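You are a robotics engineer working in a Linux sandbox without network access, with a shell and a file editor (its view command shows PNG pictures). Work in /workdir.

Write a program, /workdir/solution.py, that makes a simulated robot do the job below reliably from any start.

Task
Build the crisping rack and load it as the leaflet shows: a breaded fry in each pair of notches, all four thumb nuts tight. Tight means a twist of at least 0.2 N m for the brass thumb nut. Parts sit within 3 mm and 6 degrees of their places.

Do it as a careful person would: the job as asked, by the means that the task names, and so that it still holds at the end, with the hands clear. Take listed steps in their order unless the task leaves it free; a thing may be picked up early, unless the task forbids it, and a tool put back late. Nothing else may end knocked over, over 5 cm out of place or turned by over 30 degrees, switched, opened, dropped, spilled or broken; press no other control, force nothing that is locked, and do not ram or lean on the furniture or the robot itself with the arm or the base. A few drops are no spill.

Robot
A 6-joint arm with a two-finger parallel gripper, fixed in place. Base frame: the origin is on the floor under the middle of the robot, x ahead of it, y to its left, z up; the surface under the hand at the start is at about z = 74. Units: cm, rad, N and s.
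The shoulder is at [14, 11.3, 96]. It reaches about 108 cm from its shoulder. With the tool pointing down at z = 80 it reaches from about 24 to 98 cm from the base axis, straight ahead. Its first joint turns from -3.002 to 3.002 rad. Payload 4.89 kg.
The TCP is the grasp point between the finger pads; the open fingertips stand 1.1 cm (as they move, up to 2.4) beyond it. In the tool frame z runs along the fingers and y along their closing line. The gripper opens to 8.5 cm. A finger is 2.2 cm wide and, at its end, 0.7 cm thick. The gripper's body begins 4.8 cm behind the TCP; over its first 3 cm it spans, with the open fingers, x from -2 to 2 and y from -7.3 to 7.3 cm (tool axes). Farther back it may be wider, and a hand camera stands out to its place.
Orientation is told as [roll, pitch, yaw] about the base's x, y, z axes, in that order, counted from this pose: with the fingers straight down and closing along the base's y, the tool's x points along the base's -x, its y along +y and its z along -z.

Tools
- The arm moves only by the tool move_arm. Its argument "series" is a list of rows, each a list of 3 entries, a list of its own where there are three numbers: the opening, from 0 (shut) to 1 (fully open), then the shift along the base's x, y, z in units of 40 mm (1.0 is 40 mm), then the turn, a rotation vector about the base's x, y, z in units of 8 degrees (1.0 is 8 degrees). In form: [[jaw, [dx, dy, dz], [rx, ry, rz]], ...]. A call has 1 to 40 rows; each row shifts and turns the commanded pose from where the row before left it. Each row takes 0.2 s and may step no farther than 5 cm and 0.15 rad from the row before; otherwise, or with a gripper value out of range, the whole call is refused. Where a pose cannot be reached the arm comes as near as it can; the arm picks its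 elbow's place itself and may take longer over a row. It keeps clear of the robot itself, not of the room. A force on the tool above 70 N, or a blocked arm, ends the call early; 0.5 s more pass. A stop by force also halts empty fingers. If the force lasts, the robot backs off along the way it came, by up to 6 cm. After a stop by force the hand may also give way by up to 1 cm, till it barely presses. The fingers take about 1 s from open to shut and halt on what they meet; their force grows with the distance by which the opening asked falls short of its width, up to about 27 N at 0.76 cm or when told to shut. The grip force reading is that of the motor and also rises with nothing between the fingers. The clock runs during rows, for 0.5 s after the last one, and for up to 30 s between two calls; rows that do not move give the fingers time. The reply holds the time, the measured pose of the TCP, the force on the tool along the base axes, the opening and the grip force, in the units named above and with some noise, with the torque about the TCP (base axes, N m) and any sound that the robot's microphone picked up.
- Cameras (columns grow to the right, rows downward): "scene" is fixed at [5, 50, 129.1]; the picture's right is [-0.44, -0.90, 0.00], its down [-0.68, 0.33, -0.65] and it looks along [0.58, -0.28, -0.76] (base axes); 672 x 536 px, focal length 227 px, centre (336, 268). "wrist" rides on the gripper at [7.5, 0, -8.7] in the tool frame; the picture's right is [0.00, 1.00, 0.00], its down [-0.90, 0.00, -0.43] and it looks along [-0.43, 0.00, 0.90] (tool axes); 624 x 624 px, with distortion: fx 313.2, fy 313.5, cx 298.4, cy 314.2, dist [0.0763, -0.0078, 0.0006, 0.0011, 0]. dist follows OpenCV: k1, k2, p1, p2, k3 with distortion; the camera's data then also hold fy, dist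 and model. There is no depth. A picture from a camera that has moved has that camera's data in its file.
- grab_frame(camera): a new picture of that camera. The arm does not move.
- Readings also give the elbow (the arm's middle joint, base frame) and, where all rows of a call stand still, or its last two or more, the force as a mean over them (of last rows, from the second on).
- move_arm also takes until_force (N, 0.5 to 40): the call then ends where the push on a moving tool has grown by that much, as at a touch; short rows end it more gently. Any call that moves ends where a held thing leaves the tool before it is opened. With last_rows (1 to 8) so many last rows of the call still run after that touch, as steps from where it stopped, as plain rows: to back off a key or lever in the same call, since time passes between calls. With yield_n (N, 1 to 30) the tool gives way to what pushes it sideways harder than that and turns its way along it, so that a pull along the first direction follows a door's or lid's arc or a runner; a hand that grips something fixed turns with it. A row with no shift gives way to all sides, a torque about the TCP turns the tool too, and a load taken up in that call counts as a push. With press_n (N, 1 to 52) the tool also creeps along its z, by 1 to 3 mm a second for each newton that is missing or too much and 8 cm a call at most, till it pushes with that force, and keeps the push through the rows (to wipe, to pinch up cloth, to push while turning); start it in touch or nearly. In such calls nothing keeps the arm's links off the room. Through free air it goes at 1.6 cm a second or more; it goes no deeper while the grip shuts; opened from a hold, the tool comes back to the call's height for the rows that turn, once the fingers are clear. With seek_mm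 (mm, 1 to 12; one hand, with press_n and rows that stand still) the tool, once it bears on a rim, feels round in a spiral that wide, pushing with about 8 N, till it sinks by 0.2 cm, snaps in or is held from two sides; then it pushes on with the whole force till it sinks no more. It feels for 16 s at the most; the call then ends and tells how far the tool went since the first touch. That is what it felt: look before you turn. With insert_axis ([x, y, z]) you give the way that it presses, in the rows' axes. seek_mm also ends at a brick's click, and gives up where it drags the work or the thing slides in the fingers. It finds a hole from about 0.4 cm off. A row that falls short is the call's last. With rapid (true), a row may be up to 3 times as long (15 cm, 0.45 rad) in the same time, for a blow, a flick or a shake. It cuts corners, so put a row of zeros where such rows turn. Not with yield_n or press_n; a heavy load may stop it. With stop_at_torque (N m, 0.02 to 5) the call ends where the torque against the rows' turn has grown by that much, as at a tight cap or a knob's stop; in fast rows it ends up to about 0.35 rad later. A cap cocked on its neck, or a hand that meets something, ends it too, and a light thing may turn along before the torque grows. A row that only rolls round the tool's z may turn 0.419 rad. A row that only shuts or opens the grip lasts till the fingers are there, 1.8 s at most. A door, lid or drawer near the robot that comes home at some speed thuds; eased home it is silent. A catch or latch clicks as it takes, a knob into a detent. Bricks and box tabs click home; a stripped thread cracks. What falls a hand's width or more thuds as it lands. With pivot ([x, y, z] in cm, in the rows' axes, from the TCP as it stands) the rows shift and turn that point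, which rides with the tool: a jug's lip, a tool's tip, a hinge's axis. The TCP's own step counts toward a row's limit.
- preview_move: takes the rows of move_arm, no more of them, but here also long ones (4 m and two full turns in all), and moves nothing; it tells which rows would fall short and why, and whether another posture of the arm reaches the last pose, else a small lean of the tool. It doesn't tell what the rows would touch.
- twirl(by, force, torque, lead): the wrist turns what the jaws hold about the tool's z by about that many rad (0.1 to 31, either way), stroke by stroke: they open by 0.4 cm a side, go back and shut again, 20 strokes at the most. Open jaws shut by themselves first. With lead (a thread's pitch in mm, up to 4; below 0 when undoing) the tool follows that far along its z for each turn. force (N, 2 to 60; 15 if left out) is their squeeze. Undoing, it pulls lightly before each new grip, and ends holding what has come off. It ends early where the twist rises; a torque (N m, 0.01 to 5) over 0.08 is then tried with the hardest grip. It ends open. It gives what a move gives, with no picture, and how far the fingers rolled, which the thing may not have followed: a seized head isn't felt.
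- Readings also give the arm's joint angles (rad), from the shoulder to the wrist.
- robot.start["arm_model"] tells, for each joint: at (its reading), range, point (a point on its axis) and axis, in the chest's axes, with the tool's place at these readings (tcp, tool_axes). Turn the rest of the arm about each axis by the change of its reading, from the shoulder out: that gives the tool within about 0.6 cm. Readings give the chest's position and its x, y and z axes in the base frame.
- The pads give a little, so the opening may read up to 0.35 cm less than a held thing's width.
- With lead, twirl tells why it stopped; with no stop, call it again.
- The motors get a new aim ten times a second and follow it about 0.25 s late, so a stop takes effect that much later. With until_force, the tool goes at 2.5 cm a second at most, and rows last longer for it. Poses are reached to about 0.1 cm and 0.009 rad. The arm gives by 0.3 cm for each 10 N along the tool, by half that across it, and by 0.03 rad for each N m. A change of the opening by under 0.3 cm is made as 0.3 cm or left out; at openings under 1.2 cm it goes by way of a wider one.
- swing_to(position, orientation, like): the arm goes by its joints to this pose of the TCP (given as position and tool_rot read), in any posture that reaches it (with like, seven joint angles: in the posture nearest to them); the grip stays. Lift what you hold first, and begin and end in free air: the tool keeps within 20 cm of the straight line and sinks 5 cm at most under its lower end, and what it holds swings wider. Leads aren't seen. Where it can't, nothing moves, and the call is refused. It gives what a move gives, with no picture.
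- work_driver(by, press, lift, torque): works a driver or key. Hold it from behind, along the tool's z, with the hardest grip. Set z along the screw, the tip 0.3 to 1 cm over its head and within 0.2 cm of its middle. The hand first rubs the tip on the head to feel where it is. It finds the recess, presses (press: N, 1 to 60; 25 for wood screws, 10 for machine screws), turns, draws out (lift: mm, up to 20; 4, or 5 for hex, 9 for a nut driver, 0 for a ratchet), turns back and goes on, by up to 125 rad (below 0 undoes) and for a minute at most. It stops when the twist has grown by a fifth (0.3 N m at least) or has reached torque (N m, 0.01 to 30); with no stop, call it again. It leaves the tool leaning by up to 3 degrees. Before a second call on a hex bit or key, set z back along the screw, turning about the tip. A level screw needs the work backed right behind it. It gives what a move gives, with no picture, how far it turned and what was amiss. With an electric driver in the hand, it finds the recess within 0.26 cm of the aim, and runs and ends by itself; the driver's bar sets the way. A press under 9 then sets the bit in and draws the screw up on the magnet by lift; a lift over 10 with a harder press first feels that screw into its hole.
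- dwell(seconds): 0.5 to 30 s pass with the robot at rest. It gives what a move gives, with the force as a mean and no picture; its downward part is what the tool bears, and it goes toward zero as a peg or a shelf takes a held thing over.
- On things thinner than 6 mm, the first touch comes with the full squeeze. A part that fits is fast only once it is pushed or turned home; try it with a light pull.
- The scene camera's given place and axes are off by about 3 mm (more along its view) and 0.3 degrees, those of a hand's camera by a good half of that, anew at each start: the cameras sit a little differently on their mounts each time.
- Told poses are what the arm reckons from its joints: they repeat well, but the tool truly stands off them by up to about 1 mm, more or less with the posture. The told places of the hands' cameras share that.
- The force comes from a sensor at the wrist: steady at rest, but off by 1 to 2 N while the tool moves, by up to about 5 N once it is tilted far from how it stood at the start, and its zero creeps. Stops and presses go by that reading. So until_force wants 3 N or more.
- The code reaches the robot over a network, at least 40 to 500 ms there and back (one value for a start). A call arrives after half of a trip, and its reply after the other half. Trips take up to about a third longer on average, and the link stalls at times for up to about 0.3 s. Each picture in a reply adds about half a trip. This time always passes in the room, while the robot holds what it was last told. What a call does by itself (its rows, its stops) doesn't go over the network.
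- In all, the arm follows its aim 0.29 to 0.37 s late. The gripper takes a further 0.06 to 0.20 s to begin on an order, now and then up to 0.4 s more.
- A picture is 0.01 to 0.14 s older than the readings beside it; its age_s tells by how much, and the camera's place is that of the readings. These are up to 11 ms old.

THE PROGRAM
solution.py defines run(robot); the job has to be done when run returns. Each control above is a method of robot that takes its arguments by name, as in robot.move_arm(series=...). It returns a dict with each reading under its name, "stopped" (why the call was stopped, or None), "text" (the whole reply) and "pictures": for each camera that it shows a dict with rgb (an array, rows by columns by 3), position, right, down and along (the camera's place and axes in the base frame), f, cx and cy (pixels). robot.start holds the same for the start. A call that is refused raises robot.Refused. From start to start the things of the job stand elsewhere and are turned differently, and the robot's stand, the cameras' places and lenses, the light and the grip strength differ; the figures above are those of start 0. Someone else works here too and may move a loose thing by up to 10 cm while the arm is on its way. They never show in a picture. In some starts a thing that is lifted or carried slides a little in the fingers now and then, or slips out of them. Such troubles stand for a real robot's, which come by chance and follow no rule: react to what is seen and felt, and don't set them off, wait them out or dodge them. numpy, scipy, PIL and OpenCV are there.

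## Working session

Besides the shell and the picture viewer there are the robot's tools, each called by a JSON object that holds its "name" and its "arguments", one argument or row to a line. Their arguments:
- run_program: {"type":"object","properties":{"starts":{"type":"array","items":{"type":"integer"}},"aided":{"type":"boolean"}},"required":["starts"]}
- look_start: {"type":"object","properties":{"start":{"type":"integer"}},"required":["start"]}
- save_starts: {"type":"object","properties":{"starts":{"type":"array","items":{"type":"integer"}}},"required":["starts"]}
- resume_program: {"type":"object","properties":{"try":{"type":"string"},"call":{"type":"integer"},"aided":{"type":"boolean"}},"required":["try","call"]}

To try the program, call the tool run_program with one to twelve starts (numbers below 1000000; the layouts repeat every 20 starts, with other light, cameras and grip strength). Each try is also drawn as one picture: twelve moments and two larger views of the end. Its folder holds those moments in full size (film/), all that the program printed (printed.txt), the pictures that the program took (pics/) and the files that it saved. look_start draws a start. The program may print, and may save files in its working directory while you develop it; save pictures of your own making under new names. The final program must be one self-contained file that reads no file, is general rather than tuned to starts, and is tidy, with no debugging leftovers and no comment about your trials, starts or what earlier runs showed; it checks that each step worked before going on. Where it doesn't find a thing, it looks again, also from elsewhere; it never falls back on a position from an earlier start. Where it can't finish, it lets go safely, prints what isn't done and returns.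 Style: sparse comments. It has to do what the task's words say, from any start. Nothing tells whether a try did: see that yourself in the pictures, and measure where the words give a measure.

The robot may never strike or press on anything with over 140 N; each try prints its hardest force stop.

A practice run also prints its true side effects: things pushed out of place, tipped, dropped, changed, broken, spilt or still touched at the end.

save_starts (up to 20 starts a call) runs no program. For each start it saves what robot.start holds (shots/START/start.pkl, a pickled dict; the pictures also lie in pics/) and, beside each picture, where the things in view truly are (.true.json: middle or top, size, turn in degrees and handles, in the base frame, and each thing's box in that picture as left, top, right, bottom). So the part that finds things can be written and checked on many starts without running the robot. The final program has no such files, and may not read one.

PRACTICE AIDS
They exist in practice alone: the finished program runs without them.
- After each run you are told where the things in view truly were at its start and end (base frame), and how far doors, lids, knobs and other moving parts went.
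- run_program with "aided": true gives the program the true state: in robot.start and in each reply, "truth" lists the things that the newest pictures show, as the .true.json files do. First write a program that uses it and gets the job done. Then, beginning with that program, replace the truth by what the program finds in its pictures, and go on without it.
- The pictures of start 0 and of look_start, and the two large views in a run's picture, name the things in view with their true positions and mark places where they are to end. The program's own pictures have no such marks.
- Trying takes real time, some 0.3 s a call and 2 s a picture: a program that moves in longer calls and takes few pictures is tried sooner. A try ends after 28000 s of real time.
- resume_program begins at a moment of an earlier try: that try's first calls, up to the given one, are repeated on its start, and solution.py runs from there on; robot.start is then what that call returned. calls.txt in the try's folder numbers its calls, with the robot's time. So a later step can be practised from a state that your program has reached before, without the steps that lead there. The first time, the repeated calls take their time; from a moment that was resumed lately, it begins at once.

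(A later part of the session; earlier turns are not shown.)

{"name": "run_program", "arguments": {
  "starts": [0,1,2,4,5,7,8,9,10,14,15,17],
  "aided": true
}}

```text
start 0: the program ran to its end; ended at 866 s after 362 calls; force stops 0; side effects: none; picture: runs/027_start0/film.png
truly, at the start (base frame, cm): drip pan middle [54.5, 25.3, 79.6], turned -40.0 degrees; notched rail middle [17.3, 33.2, 74.9], turned -36.0 degrees; rack spacer middle [28.9, 49.4, 76.0], turned 177.0 degrees; notched rail middle [22.3, 37.1, 74.9], turned -46.0 degrees; rack spacer middle [33.9, 62.7, 76.0], turned 103.0 degrees; notched rail middle [26.5, 41.9, 74.9], turned -35.0 degrees; rack spacer middle [52.3, 48.1, 76.0], turned -71.0 degrees; notched rail middle [43.4, 57.4, 74.9], turned -121.0 degrees; rack spacer middle [28.8, 21.3, 76.0], turned 179.0 degrees; breaded fry middle [67.8, 0.8, 75.3], turned -47.0 degrees; breaded fry middle [71.2, -3.2, 75.3], turned -51.0 degrees; breaded fry middle [74.5, -7.1, 75.3], turned -48.0 degrees; breaded fry middle [77.9, -11.1, 75.3], turned -52.0 degrees; breaded fry middle [78.0, 9.5, 75.3], turned -50.0 degrees; breaded fry middle [81.3, 5.5, 75.3], turned -46.0 degrees; breaded fry middle [84.7, 1.6, 75.3], turned -51.0 degrees
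truly, at the end (base frame, cm): drip pan middle [54.5, 25.3, 79.6], turned -40.0 degrees; notched rail middle [17.3, 33.2, 74.9], turned -36.0 degrees; rack spacer middle [28.9, 49.4, 76.0], turned 177.0 degrees; notched rail middle [23.1, 42.0, 74.9], turned -15.0 degrees; rack spacer middle [33.9, 62.7, 76.0], turned 103.0 degrees; notched rail middle [56.9, 28.0, 77.1], turned -40.0 degrees; rack spacer middle [52.3, 48.1, 76.0], turned -71.0 degrees; notched rail middle [45.1, 57.1, 74.9], turned 60.0 degrees; rack spacer middle [28.8, 21.3, 76.0], turned 179.0 degrees; breaded fry middle [67.8, 0.8, 75.3], turned -47.0 degrees; breaded fry middle [71.2, -3.2, 75.3], turned -51.0 degrees; breaded fry middle [74.5, -7.1, 75.3], turned -48.0 degrees; breaded fry middle [77.9, -11.1, 75.3], turned -52.0 degrees; breaded fry middle [78.0, 9.5, 75.3], turned -50.0 degrees; breaded fry middle [81.3, 5.5, 75.3], turned -46.0 degrees; breaded fry middle [84.7, 1.6, 75.3], turned -51.0 degrees
Stopped: a rail would not go into its place
Not done: 1 of the lower rails, 4 of the lower fries, 4 of the spacers, 2 of the upper rails, 4 of the thumb nuts, 4 of the upper fries

start 1: the program ran to its end; ended at 769 s after 302 calls; force stops 0; side effects: none; picture: runs/027_start1/film.png
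truly, at the start (base frame, cm): drip pan middle [66.2, 23.1, 79.6], turned -48.0 degrees; notched rail middle [31.4, 33.1, 74.9], turned -49.0 degrees; rack spacer middle [60.9, 57.9, 76.0], turned 13.0 degrees; notched rail middle [35.8, 37.9, 74.9], turned -43.0 degrees; rack spacer middle [48.9, 60.3, 76.0], turned 57.0 degrees; notched rail middle [39.4, 43.7, 74.9], turned -42.0 degrees; rack spacer middle [54.1, 47.0, 76.0], turned -26.0 degrees; notched rail middle [46.7, 47.1, 74.9], turned -46.0 degrees; rack spacer middle [68.4, 45.5, 76.0], turned 164.0 degrees; breaded fry middle [79.7, 2.7, 75.3], turned -43.0 degrees; breaded fry middle [83.4, -0.9, 75.3], turned -47.0 degrees; breaded fry middle [87.1, -4.6, 75.3], turned -44.0 degrees; breaded fry middle [90.8, -8.2, 75.3], turned -48.0 degrees; breaded fry middle [89.1, 12.3, 75.3], turned -46.0 degrees; breaded fry middle [92.8, 8.6, 75.3], turned -42.0 degrees; breaded fry middle [96.5, 5.0, 75.3], turned -47.0 degrees
truly, at the end (base frame, cm): drip pan middle [66.2, 23.1, 79.6], turned -48.0 degrees; notched rail middle [68.9, 25.5, 82.9], turned -48.0 degrees; rack spacer middle [76.6, 17.0, 80.0], turned 19.0 degrees; notched rail middle [38.1, 39.9, 74.9], turned 149.0 degrees; rack spacer middle [71.3, 12.2, 80.0], turned 68.0 degrees; notched rail middle [68.9, 25.5, 77.1], turned -48.0 degrees; rack spacer middle [55.8, 29.1, 80.0], turned -28.0 degrees; notched rail middle [63.6, 20.7, 77.1], turned -48.0 degrees; rack spacer middle [61.1, 34.0, 80.0], turned 177.0 degrees; breaded fry middle [67.7, 21.4, 77.9], turned -48.0 degrees; breaded fry middle [61.7, 27.8, 77.9], turned -48.0 degrees; breaded fry middle [87.1, -4.6, 75.3], turned -44.0 degrees; breaded fry middle [90.8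, -8.2, 75.3], turned -48.0 degrees; breaded fry middle [70.7, 18.2, 77.9], turned -48.0 degrees; breaded fry middle [64.7, 24.7, 77.9], turned -47.0 degrees; breaded fry middle [96.5, 5.0, 75.3], turned -47.0 degrees
Not done: 2 of the upper rails, 4 of the thumb nuts, 4 of the upper fries

start 2: the program ran to its end; ended at 687 s after 295 calls; force stops 0; side effects: none; picture: runs/027_start2/film.png
truly, at the start (base frame, cm): drip pan middle [54.5, 24.5, 79.6], turned -43.0 degrees; notched rail middle [25.1, 34.1, 74.9], turned -49.0 degrees; rack spacer middle [58.5, 47.0, 76.0], turned 143.0 degrees; notched rail middle [28.0, 41.1, 74.9], turned -44.0 degrees; rack spacer middle [32.8, 67.6, 76.0], turned 106.0 degrees; notched rail middle [30.3, 46.1, 74.9], turned -43.0 degrees; rack spacer middle [46.9, 50.6, 76.0], turned 105.0 degrees; notched rail middle [35.2, 49.1, 74.9], turned -46.0 degrees; rack spacer middle [44.3, 7.7, 76.0], turned -143.0 degrees; breaded fry middle [69.3, 5.9, 75.3], turned -54.0 degrees; breaded fry middle [72.2, 1.6, 75.3], turned -58.0 degrees; breaded fry middle [75.1, -2.8, 75.3], turned -55.0 degrees; breaded fry middle [78.1, -7.1, 75.3], turned -59.0 degrees; breaded fry middle [80.5, 13.4, 75.3], turned -57.0 degrees; breaded fry middle [83.4, 9.0, 75.3], turned -53.0 degrees; breaded fry middle [86.3, 4.7, 75.3], turned -58.0 degrees
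truly, at the end (base frame, cm): drip pan middle [54.5, 24.5, 79.6], turned -43.0 degrees; notched rail middle [44.5, 36.9, 75.4], turned -135.0 degrees; rack spacer middle [48.7, 35.0, 80.0], turned 160.0 degrees; notched rail middle [57.0, 27.1, 77.1], turned -43.0 degrees; rack spacer middle [65.5, 19.3, 80.0], turned 93.0 degrees; notched rail middle [52.1, 21.9, 77.1], turned 137.0 degrees; rack spacer middle [43.8, 29.7, 80.0], turned 109.0 degrees; notched rail middle [57.0, 27.1, 82.9], turned 137.0 degrees; rack spacer middle [60.5, 14.0, 80.0], turned -81.0 degrees; breaded fry middle [59.4, 20.0, 77.9], turned -43.0 degrees; breaded fry middle [53.0, 26.1, 77.9], turned -43.0 degrees; breaded fry middle [75.1, -2.8, 75.3], turned -55.0 degrees; breaded fry middle [78.1, -7.1, 75.3], turned -59.0 degrees; breaded fry middle [56.2, 23.1, 77.9], turned -43.0 degrees; breaded fry middle [49.7, 29.0, 77.9], turned -43.0 degrees; breaded fry middle [86.3, 4.7, 75.3], turned -58.0 degrees
Not done: 2 of the upper rails, 4 of the thumb nuts, 4 of the upper fries

start 4: the program ran to its end; ended at 1354 s after 481 calls; force stops 0; side effects: none; picture: runs/027_start4/film.png
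truly, at the start (base frame, cm): drip pan middle [47.8, 27.6, 79.6], turned -41.0 degrees; notched rail middle [16.2, 41.8, 74.9], turned -48.0 degrees; rack spacer middle [8.9, 40.0, 76.0], turned -132.0 degrees; notched rail middle [31.1, 64.9, 74.9], turned 84.0 degrees; rack spacer middle [34.7, 51.3, 76.0], turned -30.0 degrees; notched rail middle [21.8, 45.7, 74.9], turned -53.0 degrees; rack spacer middle [13.2, 37.8, 76.0], turned -76.0 degrees; notched rail middle [25.9, 51.3, 74.9], turned -46.0 degrees; rack spacer middle [27.7, 29.6, 76.0], turned 171.0 degrees; breaded fry middle [58.1, -2.6, 75.3], turned -38.0 degrees; breaded fry middle [62.1, -5.9, 75.3], turned -42.0 degrees; breaded fry middle [66.1, -9.2, 75.3], turned -39.0 degrees; breaded fry middle [70.1, -12.5, 75.3], turned -43.0 degrees; breaded fry middle [66.6, 7.8, 75.3], turned -41.0 degrees; breaded fry middle [70.6, 4.4, 75.3], turned -37.0 degrees; breaded fry middle [74.6, 1.1, 75.3], turned -42.0 degrees
truly, at the end (base frame, cm): drip pan middle [47.8, 27.6, 79.6], turned -41.0 degrees; notched rail middle [16.1, 41.8, 74.9], turned -47.0 degrees; rack spacer middle [54.1, 17.2, 80.0], turned 171.0 degrees; notched rail middle [50.1, 30.3, 77.1], turned -41.0 degrees; rack spacer middle [41.5, 37.8, 80.0], turned -24.0 degrees; notched rail middle [19.1, 42.5, 75.0], turned -43.0 degrees; rack spacer middle [58.8, 22.7, 80.0], turned -109.0 degrees; notched rail middle [45.4, 24.8, 77.1], turned -41.0 degrees; rack spacer middle [36.8, 32.4, 80.0], turned 174.0 degrees; breaded fry middle [49.5, 26.1, 77.9], turned -41.0 degrees; breaded fry middle [62.1, -5.9, 75.3], turned -42.0 degrees; breaded fry middle [66.1, -9.2, 75.3], turned -39.0 degrees; breaded fry middle [70.1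, -12.5, 75.3], turned -43.0 degrees; breaded fry middle [52.8, 23.2, 77.9], turned -41.0 degrees; breaded fry middle [46.2, 29.0, 77.9], turned -41.0 degrees; breaded fry middle [42.8, 31.9, 77.9], turned -41.0 degrees
Stopped: no rail is to be seen where the hand can take it
Not done: 2 of the upper rails, 4 of the thumb nuts, 4 of the upper fries

start 5: the program ran to its end; ended at 621 s after 259 calls; force stops 0; side effects: none; picture: runs/027_start5/film.png
truly, at the start (base frame, cm): drip pan middle [56.0, 26.4, 79.6], turned -43.0 degrees; notched rail middle [21.6, 36.4, 74.9], turned -44.0 degrees; rack spacer middle [33.1, 59.5, 76.0], turned -113.0 degrees; notched rail middle [24.7, 41.1, 74.9], turned 131.0 degrees; rack spacer middle [54.6, 49.3, 76.0], turned -41.0 degrees; notched rail middle [31.2, 42.7, 74.9], turned -49.0 degrees; rack spacer middle [42.9, 40.9, 76.0], turned -136.0 degrees; notched rail middle [17.7, 33.3, 74.9], turned 135.0 degrees; rack spacer middle [31.3, 53.0, 76.0], turned 105.0 degrees; breaded fry middle [69.9, 3.1, 75.3], turned -42.0 degrees; breaded fry middle [73.7, -0.5, 75.3], turned -46.0 degrees; breaded fry middle [77.4, -4.1, 75.3], turned -43.0 degrees; breaded fry middle [81.2, -7.7, 75.3], turned -47.0 degrees; breaded fry middle [79.2, 12.8, 75.3], turned -45.0 degrees; breaded fry middle [82.9, 9.2, 75.3], turned -41.0 degrees; breaded fry middle [86.7, 5.6, 75.3], turned -46.0 degrees
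truly, at the end (base frame, cm): drip pan middle [56.0, 26.4, 79.6], turned -43.0 degrees; notched rail middle [53.6, 23.7, 77.1], turned 137.0 degrees; rack spacer middle [61.9, 15.9, 80.0], turned -126.0 degrees; notched rail middle [58.5, 29.0, 77.1], turned -43.0 degrees; rack spacer middle [45.1, 31.5, 80.0], turned -20.0 degrees; notched rail middle [44.1, 21.2, 76.3], turned -25.0 degrees; rack spacer middle [50.0, 36.8, 80.0], turned -118.0 degrees; notched rail middle [58.4, 29.0, 82.9], turned -43.0 degrees; rack spacer middle [66.9, 21.2, 80.0], turned 108.0 degrees; breaded fry middle [60.7, 21.8, 77.9], turned -43.0 degrees; breaded fry middle [54.3, 27.8, 77.9], turned -43.0 degrees; breaded fry middle [77.4, -4.1, 75.3], turned -43.0 degrees; breaded fry middle [81.2, -7.7, 75.3], turned -47.0 degrees; breaded fry middle [57.5, 24.9, 77.9], turned -43.0 degrees; breaded fry middle [51.1, 30.8, 77.9], turned -43.0 degrees; breaded fry middle [86.7, 5.6, 75.3], turned -46.0 degrees
Not done: 2 of the upper rails, 4 of the thumb nuts, 4 of the upper fries

start 7: the program ran to its end; ended at 652 s after 269 calls; force stops 0; side effects: none; picture: runs/027_start7/film.png
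truly, at the start (base frame, cm): drip pan middle [73.0, 32.3, 79.6], turned -45.0 degrees; notched rail middle [36.9, 39.4, 74.9], turned -39.0 degrees; rack spacer middle [62.0, 71.6, 76.0], turned -45.0 degrees; notched rail middle [44.3, 45.3, 74.9], turned -45.0 degrees; rack spacer middle [55.8, 55.4, 76.0], turned -125.0 degrees; notched rail middle [47.3, 50.0, 74.9], turned -42.0 degrees; rack spacer middle [71.9, 51.0, 76.0], turned -90.0 degrees; notched rail middle [50.8, 53.5, 74.9], turned -44.0 degrees; rack spacer middle [78.4, 44.0, 76.0], turned -35.0 degrees; breaded fry middle [87.0, 9.2, 75.3], turned -51.0 degrees; breaded fry middle [90.2, 5.1, 75.3], turned -55.0 degrees; breaded fry middle [93.3, 0.9, 75.3], turned -52.0 degrees; breaded fry middle [96.5, -3.2, 75.3], turned -56.0 degrees; breaded fry middle [97.7, 17.3, 75.3], turned -54.0 degrees; breaded fry middle [100.8, 13.2, 75.3], turned -50.0 degrees; breaded fry middle [104.0, 9.0, 75.3], turned -55.0 degrees
truly, at the end (base frame, cm): drip pan middle [73.0, 32.3, 79.6], turned -45.0 degrees; notched rail middle [59.0, 60.1, 74.9], turned 164.0 degrees; rack spacer middle [78.6, 21.5, 80.0], turned -45.0 degrees; notched rail middle [75.6, 34.8, 77.1], turned -45.0 degrees; rack spacer middle [83.8, 26.7, 80.0], turned -124.0 degrees; notched rail middle [70.4, 29.7, 77.1], turned -45.0 degrees; rack spacer middle [67.5, 42.9, 80.0], turned -66.0 degrees; notched rail middle [75.5, 34.8, 82.9], turned -45.0 degrees; rack spacer middle [62.3, 37.8, 80.0], turned -23.0 degrees; breaded fry middle [77.7, 27.6, 77.9], turned -45.0 degrees; breaded fry middle [74.6, 30.7, 77.9], turned -45.0 degrees; breaded fry middle [71.5, 33.9, 77.9], turned -45.0 degrees; breaded fry middle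 [96.5, -3.2, 75.3], turned -56.0 degrees; breaded fry middle [68.4, 36.9, 77.9], turned -45.0 degrees; breaded fry middle [100.8, 13.2, 75.3], turned -50.0 degrees; breaded fry middle [104.0, 9.0, 75.3], turned -55.0 degrees
Not done: 2 of the upper rails, 4 of the thumb nuts, 4 of the upper fries

start 8: the program ran to its end; ended at 828 s after 360 calls; force stops 0; side effects: none; picture: runs/027_start8/film.png
truly, at the start (base frame, cm): drip pan middle [78.9, 27.1, 79.6], turned -45.0 degrees; notched rail middle [41.9, 36.1, 74.9], turned -41.0 degrees; rack spacer middle [64.5, 22.1, 76.0], turned -125.0 degrees; notched rail middle [46.0, 43.4, 74.9], turned -41.0 degrees; rack spacer middle [37.9, 32.8, 76.0], turned -166.0 degrees; notched rail middle [50.5, 47.3, 74.9], turned -47.0 degrees; rack spacer middle [49.5, 62.2, 76.0], turned 155.0 degrees; notched rail middle [58.7, 48.2, 74.9], turned -53.0 degrees; rack spacer middle [62.7, 65.0, 76.0], turned 98.0 degrees; breaded fry middle [85.3, -1.5, 75.3], turned -34.0 degrees; breaded fry middle [89.5, -4.6, 75.3], turned -38.0 degrees; breaded fry middle [93.7, -7.6, 75.3], turned -35.0 degrees; breaded fry middle [97.9, -10.7, 75.3], turned -39.0 degrees; breaded fry middle [93.1, 9.3, 75.3], turned -37.0 degrees; breaded fry middle [97.3, 6.3, 75.3], turned -33.0 degrees; breaded fry middle [101.5, 3.2, 75.3], turned -38.0 degrees
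truly, at the end (base frame, cm): drip pan middle [78.9, 27.1, 79.6], turned -45.0 degrees; notched rail middle [41.9, 36.1, 74.9], turned -41.0 degrees; rack spacer middle [64.5, 22.1, 76.0], turned -125.0 degrees; notched rail middle [48.1, 45.9, 75.0], turned 135.0 degrees; rack spacer middle [37.9, 32.8, 76.0], turned -166.0 degrees; notched rail middle [81.5, 29.6, 77.1], turned -45.0 degrees; rack spacer middle [49.5, 62.2, 76.0], turned 155.0 degrees; notched rail middle [69.0, 13.1, 74.9], turned -30.0 degrees; rack spacer middle [62.7, 65.0, 76.0], turned 98.0 degrees; breaded fry middle [85.3, -1.5, 75.3], turned -34.0 degrees; breaded fry middle [89.5, -4.6, 75.3], turned -38.0 degrees; breaded fry middle [93.7, -7.6, 75.3], turned -35.0 degrees; breaded fry middle [97.9, -10.7, 75.3], turned -39.0 degrees; breaded fry middle [93.1, 9.3, 75.3], turned -37.0 degrees; breaded fry middle [97.3, 6.3, 75.3], turned -33.0 degrees; breaded fry middle [101.5, 3.2, 75.3], turned -38.0 degrees
Stopped: a rail would not go into its place
Not done: 1 of the lower rails, 4 of the lower fries, 4 of the spacers, 2 of the upper rails, 4 of the thumb nuts, 4 of the upper fries

start 9: the program ran to its end; ended at 856 s after 360 calls; force stops 0; side effects: none; picture: runs/027_start9/film.png
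truly, at the start (base frame, cm): drip pan middle [52.8, 29.6, 79.6], turned -45.0 degrees; notched rail middle [17.0, 39.8, 74.9], turned -56.0 degrees; rack spacer middle [53.4, 46.5, 76.0], turned -175.0 degrees; notched rail middle [21.4, 45.6, 74.9], turned -47.0 degrees; rack spacer middle [45.0, 54.6, 76.0], turned -133.0 degrees; notched rail middle [49.7, 67.5, 74.9], turned 44.0 degrees; rack spacer middle [30.6, 66.5, 76.0], turned 41.0 degrees; notched rail middle [33.3, 53.1, 74.9], turned -39.0 degrees; rack spacer middle [31.6, 41.4, 76.0], turned -129.0 degrees; breaded fry middle [65.5, 10.0, 75.3], turned -53.0 degrees; breaded fry middle [68.5, 5.8, 75.3], turned -57.0 degrees; breaded fry middle [71.5, 1.5, 75.3], turned -54.0 degrees; breaded fry middle [74.5, -2.7, 75.3], turned -58.0 degrees; breaded fry middle [76.4, 17.8, 75.3], turned -56.0 degrees; breaded fry middle [79.4, 13.5, 75.3], turned -52.0 degrees; breaded fry middle [82.4, 9.3, 75.3], turned -57.0 degrees
truly, at the end (base frame, cm): drip pan middle [52.8, 29.6, 79.6], turned -45.0 degrees; notched rail middle [33.0, 55.0, 75.0], turned 150.0 degrees; rack spacer middle [53.4, 46.5, 76.0], turned -175.0 degrees; notched rail middle [21.4, 45.6, 74.9], turned -47.0 degrees; rack spacer middle [45.0, 54.6, 76.0], turned -133.0 degrees; notched rail middle [47.8, 67.1, 74.9], turned -150.0 degrees; rack spacer middle [30.6, 66.5, 76.0], turned 41.0 degrees; notched rail middle [55.4, 32.2, 77.1], turned -44.0 degrees; rack spacer middle [31.6, 41.4, 76.0], turned -129.0 degrees; brass thumb nut middle [30.4, 23.3, 74.8], turned 140.0 degrees; brass thumb nut middle [35.1, 26.4, 74.8], turned 98.0 degrees; brass thumb nut middle [40.0, 23.6, 74.8], turned -86.0 degrees; brass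 thumb nut middle [46.7, 17.2, 74.8], turned 28.0 degrees
Stopped: a rail would not go into its place
Not done: 1 of the lower rails, 4 of the lower fries, 4 of the spacers, 2 of the upper rails, 4 of the thumb nuts, 4 of the upper fries

start 10: the program ran to its end; ended at 773 s after 295 calls; force stops 0; side effects: none; picture: runs/027_start10/film.png
truly, at the start (base frame, cm): drip pan middle [57.9, 25.0, 79.6], turned -45.0 degrees; notched rail middle [22.8, 30.7, 74.9], turned -57.0 degrees; rack spacer middle [29.1, 53.7, 76.0], turned -154.0 degrees; notched rail middle [27.1, 38.3, 74.9], turned -36.0 degrees; rack spacer middle [46.8, 11.4, 76.0], turned 68.0 degrees; notched rail middle [32.5, 42.6, 74.9], turned -45.0 degrees; rack spacer middle [51.9, 45.3, 76.0], turned 76.0 degrees; notched rail middle [53.8, 50.5, 74.9], turned 133.0 degrees; rack spacer middle [44.9, 39.5, 76.0], turned -42.0 degrees; breaded fry middle [71.8, -1.6, 75.3], turned -34.0 degrees; breaded fry middle [76.0, -4.6, 75.3], turned -38.0 degrees; breaded fry middle [80.2, -7.7, 75.3], turned -35.0 degrees; breaded fry middle [84.4, -10.8, 75.3], turned -39.0 degrees; breaded fry middle [79.7, 9.2, 75.3], turned -37.0 degrees; breaded fry middle [83.9, 6.2, 75.3], turned -33.0 degrees; breaded fry middle [88.1, 3.1, 75.3], turned -38.0 degrees
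truly, at the end (base frame, cm): drip pan middle [57.9, 25.0, 79.6], turned -45.0 degrees; notched rail middle [22.8, 30.7, 74.9], turned -57.0 degrees; rack spacer middle [29.1, 53.8, 76.0], turned -155.0 degrees; notched rail middle [27.1, 38.3, 74.9], turned -36.0 degrees; rack spacer middle [46.8, 11.4, 76.0], turned 68.0 degrees; notched rail middle [34.8, 47.3, 74.9], turned 0.0 degrees; rack spacer middle [51.9, 45.3, 76.0], turned 76.0 degrees; notched rail middle [53.8, 50.5, 74.9], turned 133.0 degrees; rack spacer middle [44.9, 39.5, 76.0], turned -42.0 degrees; breaded fry middle [71.8, -1.6, 75.3], turned -34.0 degrees; breaded fry middle [76.0, -4.6, 75.3], turned -38.0 degrees; breaded fry middle [80.2, -7.7, 75.3], turned -35.0 degrees; breaded fry middle [84.4, -10.8, 75.3], turned -39.0 degrees; breaded fry middle [79.7, 9.2, 75.3], turned -37.0 degrees; breaded fry middle [83.9, 6.2, 75.3], turned -33.0 degrees; breaded fry middle [88.1, 3.1, 75.3], turned -38.0 degrees
Stopped: a rail would not go into its place
Not done: 2 of the lower rails, 4 of the lower fries, 4 of the spacers, 2 of the upper rails, 4 of the thumb nuts, 4 of the upper fries

start 14: the program ran to its end; ended at 536 s after 249 calls; force stops 0; side effects: none; picture: runs/027_start14/film.png
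truly, at the start (base frame, cm): drip pan middle [70.6, 33.6, 79.6], turned -51.0 degrees; notched rail middle [39.2, 31.7, 74.9], turned 148.0 degrees; rack spacer middle [51.8, 75.2, 76.0], turned 96.0 degrees; notched rail middle [36.9, 45.1, 74.9], turned -40.0 degrees; rack spacer middle [62.0, 70.5, 76.0], turned -74.0 degrees; notched rail middle [39.8, 49.1, 74.9], turned -46.0 degrees; rack spacer middle [52.1, 63.8, 76.0], turned 175.0 degrees; notched rail middle [46.3, 54.3, 74.9], turned -45.0 degrees; rack spacer middle [57.4, 26.9, 76.0], turned 49.0 degrees; breaded fry middle [76.9, 7.2, 75.3], turned -40.0 degrees; breaded fry middle [80.7, 3.7, 75.3], turned -44.0 degrees; breaded fry middle [84.6, 0.2, 75.3], turned -41.0 degrees; breaded fry middle [88.4, -3.3, 75.3], turned -45.0 degrees; breaded fry middle [85.9, 17.1, 75.3], turned -43.0 degrees; breaded fry middle [89.8, 13.6, 75.3], turned -39.0 degrees; breaded fry middle [93.6, 10.1, 75.3], turned -44.0 degrees
truly, at the end (base frame, cm): drip pan middle [70.6, 33.6, 79.6], turned -51.0 degrees; notched rail middle [73.4, 35.8, 82.9], turned -51.0 degrees; rack spacer middle [75.1, 22.4, 80.0], turned 91.0 degrees; notched rail middle [67.8, 31.4, 77.1], turned 129.0 degrees; rack spacer middle [80.6, 26.9, 80.0], turned -79.0 degrees; notched rail middle [37.6, 46.3, 74.9], turned -45.0 degrees; rack spacer middle [66.2, 44.8, 80.0], turned 167.0 degrees; notched rail middle [73.4, 36.0, 77.1], turned -51.0 degrees; rack spacer middle [60.6, 40.3, 80.0], turned 72.0 degrees; breaded fry middle [69.3, 35.3, 77.9], turned -51.0 degrees; breaded fry middle [80.7, 3.7, 75.3], turned -44.0 degrees; breaded fry middle [84.6, 0.2, 75.3], turned -41.0 degrees; breaded fry middle [88.4, -3.3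, 75.3], turned -45.0 degrees; breaded fry middle [74.8, 28.5, 77.9], turned -51.0 degrees; breaded fry middle [72.0, 31.9, 77.9], turned -51.0 degrees; breaded fry middle [66.5, 38.8, 77.9], turned -51.0 degrees
Not done: 2 of the upper rails, 4 of the thumb nuts, 4 of the upper fries

start 15: the program ran to its end; ended at 895 s after 334 calls; force stops 0; side effects: none; picture: runs/027_start15/film.png
truly, at the start (base frame, cm): drip pan middle [63.7, 21.6, 79.6], turned -48.0 degrees; notched rail middle [25.9, 29.8, 74.9], turned -46.0 degrees; rack spacer middle [59.9, 43.7, 76.0], turned 19.0 degrees; notched rail middle [31.6, 32.7, 74.9], turned -48.0 degrees; rack spacer middle [55.4, 40.8, 76.0], turned -79.0 degrees; notched rail middle [37.4, 37.3, 74.9], turned -37.0 degrees; rack spacer middle [40.4, 56.4, 76.0], turned -50.0 degrees; notched rail middle [42.0, 44.8, 74.9], turned -34.0 degrees; rack spacer middle [43.9, 20.3, 76.0], turned -98.0 degrees; breaded fry middle [74.1, -5.3, 75.3], turned -32.0 degrees; breaded fry middle [78.4, -8.2, 75.3], turned -36.0 degrees; breaded fry middle [82.7, -11.1, 75.3], turned -33.0 degrees; breaded fry middle [86.9, -14.1, 75.3], turned -37.0 degrees; breaded fry middle [81.7, 5.8, 75.3], turned -35.0 degrees; breaded fry middle [85.9, 2.9, 75.3], turned -31.0 degrees; breaded fry middle [90.2, -0.1, 75.3], turned -36.0 degrees
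truly, at the end (base frame, cm): drip pan middle [63.7, 21.6, 79.6], turned -48.0 degrees; notched rail middle [25.9, 29.8, 74.9], turned -46.0 degrees; rack spacer middle [59.9, 43.7, 76.0], turned 19.0 degrees; notched rail middle [35.7, 42.1, 74.9], turned -76.0 degrees; rack spacer middle [55.4, 40.8, 76.0], turned -79.0 degrees; notched rail middle [43.6, 41.8, 74.9], turned -76.0 degrees; rack spacer middle [40.4, 56.4, 76.0], turned -50.0 degrees; notched rail middle [66.4, 24.0, 77.1], turned -48.0 degrees; rack spacer middle [43.9, 20.3, 76.0], turned -98.0 degrees; breaded fry middle [74.1, -5.3, 75.3], turned -32.0 degrees; breaded fry middle [78.4, -8.2, 75.3], turned -36.0 degrees; breaded fry middle [82.7, -11.1, 75.3], turned -33.0 degrees; breaded fry middle [86.9, -14.1, 75.3], turned -37.0 degrees; breaded fry middle [81.7, 5.8, 75.3], turned -35.0 degrees; breaded fry middle [85.9, 2.9, 75.3], turned -31.0 degrees; breaded fry middle [90.2, -0.1, 75.3], turned -36.0 degrees
Stopped: a rail would not go into its place
Not done: 1 of the lower rails, 4 of the lower fries, 4 of the spacers, 2 of the upper rails, 4 of the thumb nuts, 4 of the upper fries

start 17: the program ran to its end; ended at 1351 s after 536 calls; force stops 0; side effects: none; picture: runs/027_start17/film.png
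truly, at the start (base frame, cm): drip pan middle [59.3, 32.6, 79.6], turned -47.0 degrees; notched rail middle [22.5, 40.2, 74.9], turned -45.0 degrees; rack spacer middle [44.1, 43.2, 76.0], turned 46.0 degrees; notched rail middle [28.6, 43.6, 74.9], turned -39.0 degrees; rack spacer middle [52.0, 55.6, 76.0], turned 25.0 degrees; notched rail middle [32.2, 48.8, 74.9], turned -44.0 degrees; rack spacer middle [22.0, 35.1, 76.0], turned 24.0 degrees; notched rail middle [39.7, 58.0, 74.9], turned -40.0 degrees; rack spacer middle [37.5, 26.9, 76.0], turned -30.0 degrees; breaded fry middle [68.7, 5.5, 75.3], turned -54.0 degrees; breaded fry middle [71.6, 1.2, 75.3], turned -58.0 degrees; breaded fry middle [74.5, -3.1, 75.3], turned -55.0 degrees; breaded fry middle [77.4, -7.4, 75.3], turned -59.0 degrees; breaded fry middle [79.9, 13.0, 75.3], turned -57.0 degrees; breaded fry middle [82.8, 8.7, 75.3], turned -53.0 degrees; breaded fry middle [85.7, 4.3, 75.3], turned -58.0 degrees
truly, at the end (base frame, cm): drip pan middle [59.3, 32.6, 79.6], turned -47.0 degrees; notched rail middle [56.7, 30.1, 77.1], turned 133.0 degrees; rack spacer middle [69.7, 26.6, 80.0], turned 133.0 degrees; notched rail middle [26.7, 43.3, 74.9], turned -60.0 degrees; rack spacer middle [54.2, 43.5, 80.0], turned 21.0 degrees; notched rail middle [32.4, 54.8, 74.9], turned -44.0 degrees; rack spacer middle [64.4, 21.7, 80.0], turned 21.0 degrees; notched rail middle [62.0, 35.0, 77.1], turned -47.0 degrees; rack spacer middle [48.9, 38.6, 80.0], turned -2.0 degrees; breaded fry middle [60.8, 31.0, 77.9], turned -47.0 degrees; breaded fry middle [54.8, 37.5, 77.9], turned -48.0 degrees; breaded fry middle [74.5, -3.1, 75.3], turned -55.0 degrees; breaded fry middle [77.4, -7.4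, 75.3], turned -59.0 degrees; breaded fry middle [63.7, 27.8, 77.9], turned -48.0 degrees; breaded fry middle [57.8, 34.3, 77.9], turned -47.0 degrees; breaded fry middle [85.7, 4.3, 75.3], turned -58.0 degrees
Stopped: a rail would not go into its place
Not done: 2 of the upper rails, 4 of the thumb nuts, 4 of the upper fries
```

```bash
cd /workdir; cp dev/working.py solution.py; cat > dev/rec2.py <<'E'
import sys,re,glob
for f in sorted(glob.glob(f'/workdir/runs/{sys.argv[1]}_*/log.txt')):
    s=f.split('/')[3].split('start')[1]
    if len(sys.argv)>2 and s not in sys.argv[2:]: continue
    out=[]; inpd=False
    for l in open(f):
        l=l.strip()
        if l.startswith('DROP'): out.append('\n  DROP'+l[4:6])
        m=re.match(r'> pick (\D+)<',l)
        if m and 'rail' in m[1]: out.append({'rail':'R','stray rail':'Y','fallen rail':'S','upturned rail':'D'}[m[1]])
        elif m and ' ' in m[1].replace('thumb nut',''): out.append(m[1])
        if l.startswith('< pick -> False'): out.append('(x)')
        if l.startswith('= examine') and 'False' in l: out.append('(ex)')
        if l.startswith('> put_down'): inpd=True
        if l.startswith('< put_down'): inpd=False
        if inpd and l.startswith('= lower'): out.append('[%s]'%l.split()[-1])
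        if 'left the tool' in l: out.append('SLIP')
        if l.startswith('< fill') and '<0.00' in l: out.append('ok')
        if l.startswith('> review'): out.append('review')
        if l.startswith('< place -> False') and not out[-1].startswith('\n'): out.append('placeX')
        if 'Traceback' in l: out.append('CRASH')
    print(s,' '.join(out))
E
python3 dev/rec2.py 027
```

```text
0 R 
  DROP F S [0.31] R ok R 
  DROP T D [0.32] D [0.26] D [0.30] D [0.32] D [0.27] D [0.33] D [0.28] D [0.34] D [0.29] D [0.31] D [0.30] D [0.29] D [0.28] D [0.31] D [0.29]
1 R 
  DROP F R ok R 
  DROP F S [0.33] S [0.27] S [0.24] S [0.25] S [0.28] R ok R 
  DROP F review R ok
10 R 
  DROP F D [0.31] D [0.47] D SLIP S [0.41] S [0.35] S [0.32] S [0.29] S [0.31] S (x) S SLIP S [0.32] S [0.49] S SLIP D [0.35] D [0.38]
14 R 
  DROP T Y [0.44] R ok R (x) R 
  DROP F R ok R 
  DROP T Y [0.28] review R ok
15 R 
  DROP F R ok R (x) R 
  DROP F D [0.31] D [0.30] D [0.32] D [0.32] D [0.34] D [0.33] D [0.33] D [0.37] D [0.29] D [0.32] D [0.33] D [0.31] D [0.32] D [0.34]
17 R 
  DROP T Y [0.27] R (x) R ok R 
  DROP F D [1.24] [1.23] [0.29] R ok D [0.31] D [0.27] D [0.00] D [0.27] D [0.26] D [0.00] D [0.00] D [0.30] D [0.30] D [0.29] D [0.29] D [0.30] D [0.00] D [0.26] D [0.30] D [0.30]
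2 R 
  DROP F S SLIP S SLIP S [0.00] R ok R 
  DROP F S [0.19] R ok R SLIP 
  DROP T review S (ex) (x) R ok
4 R 
  DROP F R ok R 
  DROP T S [0.32] S [0.30] S SLIP S [0.24] S [0.30] S [0.28] S [0.27] S SLIP S [0.26] S [0.37] S [0.25] S [0.24] S [0.30] S [0.30] R ok
5 R 
  DROP T Y [0.29] R ok R 
  DROP F R ok R 
  DROP T review S (ex) (x) R ok
7 R 
  DROP F Y [0.26] R ok R 
  DROP T Y [0.32] R ok R (x) R 
  DROP F review S [0.36] R ok
8 R 
  DROP T Y [0.26] R ok R 
  DROP F S [0.33] S [0.30] S [0.36] S [0.31] S [0.33] S [0.31] S [0.29] S [0.32] S [0.37] S [0.38] S [0.35] S [0.30] S [0.33] S [0.33] S [0.34]
9 R 
  DROP T Y [0.29] R ok R 
  DROP F S [0.31] S [0.28] S [0.31] S [0.28] S [0.31] S [0.25] S [0.32] S [0.31] S [0.29] S [0.34] S [0.33] S [0.25] S [0.28] S [0.30] S [0.31]
```

```bash
cd /workdir; ls dev | head -80; wc -l dev/p*.py; cat dev/mk.sh; cat dev/p1_head.py
```

```text
a.jpg
a.png
b.png
bak1
bak2
base.py
c.png
cal0.pkl
cam.py
collect.py
digest.py
ed.py
exp2.py
exp3.py
exp4.py
exp5.py
exp6.py
exp7.py
exp8.py
gt26.pkl
lib.py
loglib.py
m_scene_0.jpg
m_scene_12.jpg
m_scene_18.jpg
m_scene_6.jpg
m_wrist_0.jpg
m_wrist_12.jpg
m_wrist_18.jpg
m_wrist_6.jpg
mk.sh
mo.py
mont.py
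off.py
p1_head.py
p2a_view.py
p2b_parts.py
p2c_find.py
p3_arm.py
p4_job.py
p9_dev.py
quick.py
rail.py
rec.sh
rec2.py
show.py
t1.py
t10.py
t11.py
t12.py
t13.py
t14.py
t15.py
t16.py
t17.py
t2.py
t20.py
t21.py
t22.py
t23.py
t24.py
t25.py
t26.py
t27.py
t28.py
t29.py
t3.py
t30.py
t31.py
t32.py
t33.py
t34.py
t35.py
t36.py
t37.py
t38.py
t39.py
t4.py
t40.py
t5.py
   84 dev/p1_head.py
  228 dev/p2a_view.py
  126 dev/p2b_parts.py
  221 dev/p2c_find.py
  139 dev/p3_arm.py
  678 dev/p4_job.py
   85 dev/p9_dev.py
 1561 total
cd /workdir; cat dev/p1_head.py dev/p2a_view.py dev/p2b_parts.py dev/p2c_find.py dev/p3_arm.py dev/p4*.py > solution.py
[ "$1" = final ] || cat dev/p9_dev.py >> solution.py
python3 -m pyflakes solution.py 2>/dev/null; python3 -c "import ast;ast.parse(open('solution.py').read())"; wc -l solution.py
"""Builds the crisping rack and loads it. Units: cm, rad, N. Poses are 4 x 4 matrices."""
import collections
import copy
import itertools

import cv2
import numpy as np
from scipy import fft, ndimage
from scipy.spatial import Delaunay, cKDTree
from scipy.spatial.transform import Rotation

TABLE = 74.0
UP = np.array([0.0, 0.0, 1.0])
FINGERS_DOWN = np.diag([-1.0, 1.0, -1.0])
FULL_GAP = 8.5


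class Trouble(Exception):
    pass


def pose(p=(0, 0, 0), yaw=0.0, pitch=0.0, roll=0.0):
    T = np.eye(4)
    T[:3, :3] = Rotation.from_euler("xyz", [roll, pitch, yaw]).as_matrix()
    T[:3, 3] = p
    return T


def tool_pose(p, yaw, lean=0.0):
    """The hand camera looks towards yaw; a positive lean points the fingers that way too."""
    T = pose(p, yaw, -lean)
    T[:3, :3] = T[:3, :3] @ FINGERS_DOWN
    return T


def nudge(v):
    T = np.eye(4)
    T[:3, :3] = Rotation.from_rotvec(v[3:]).as_matrix()
    T[:3, 3] = v[:3]
    return T


def shifted(T, d):
    T = T.copy()
    T[:3, 3] += d
    return T


def at_height(T, z):
    return shifted(T, UP * (z - T[2, 3]))


def apply(T, points):
    return np.asarray(points, float) @ T[:3, :3].T + T[:3, 3]


def inv(T):
    return np.linalg.inv(T)


def unit(v):
    return v / np.maximum(np.linalg.norm(v, axis=-1, keepdims=True), 1e-9)


def heading(a):
    return np.array([np.cos(a), np.sin(a), 0.0])


def wrap(a, period=2 * np.pi):
    return (a + period / 2) % period - period / 2


def yaw_of(T):
    """The turn about the vertical, read from the y axis, which leaning leaves alone."""
    return np.arctan2(-T[0, 1], T[1, 1])


def apart(a, b):
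    return float(np.hypot(a[0] - b[0], a[1] - b[1]))


def tip_reach(gap):
    """How far the fingertips stand beyond the TCP."""
    return float(np.interp(gap, [2.5, 3.4, 5.1, 7.0, 8.5], [2.42, 2.36, 2.12, 1.65, 1.12]))
```

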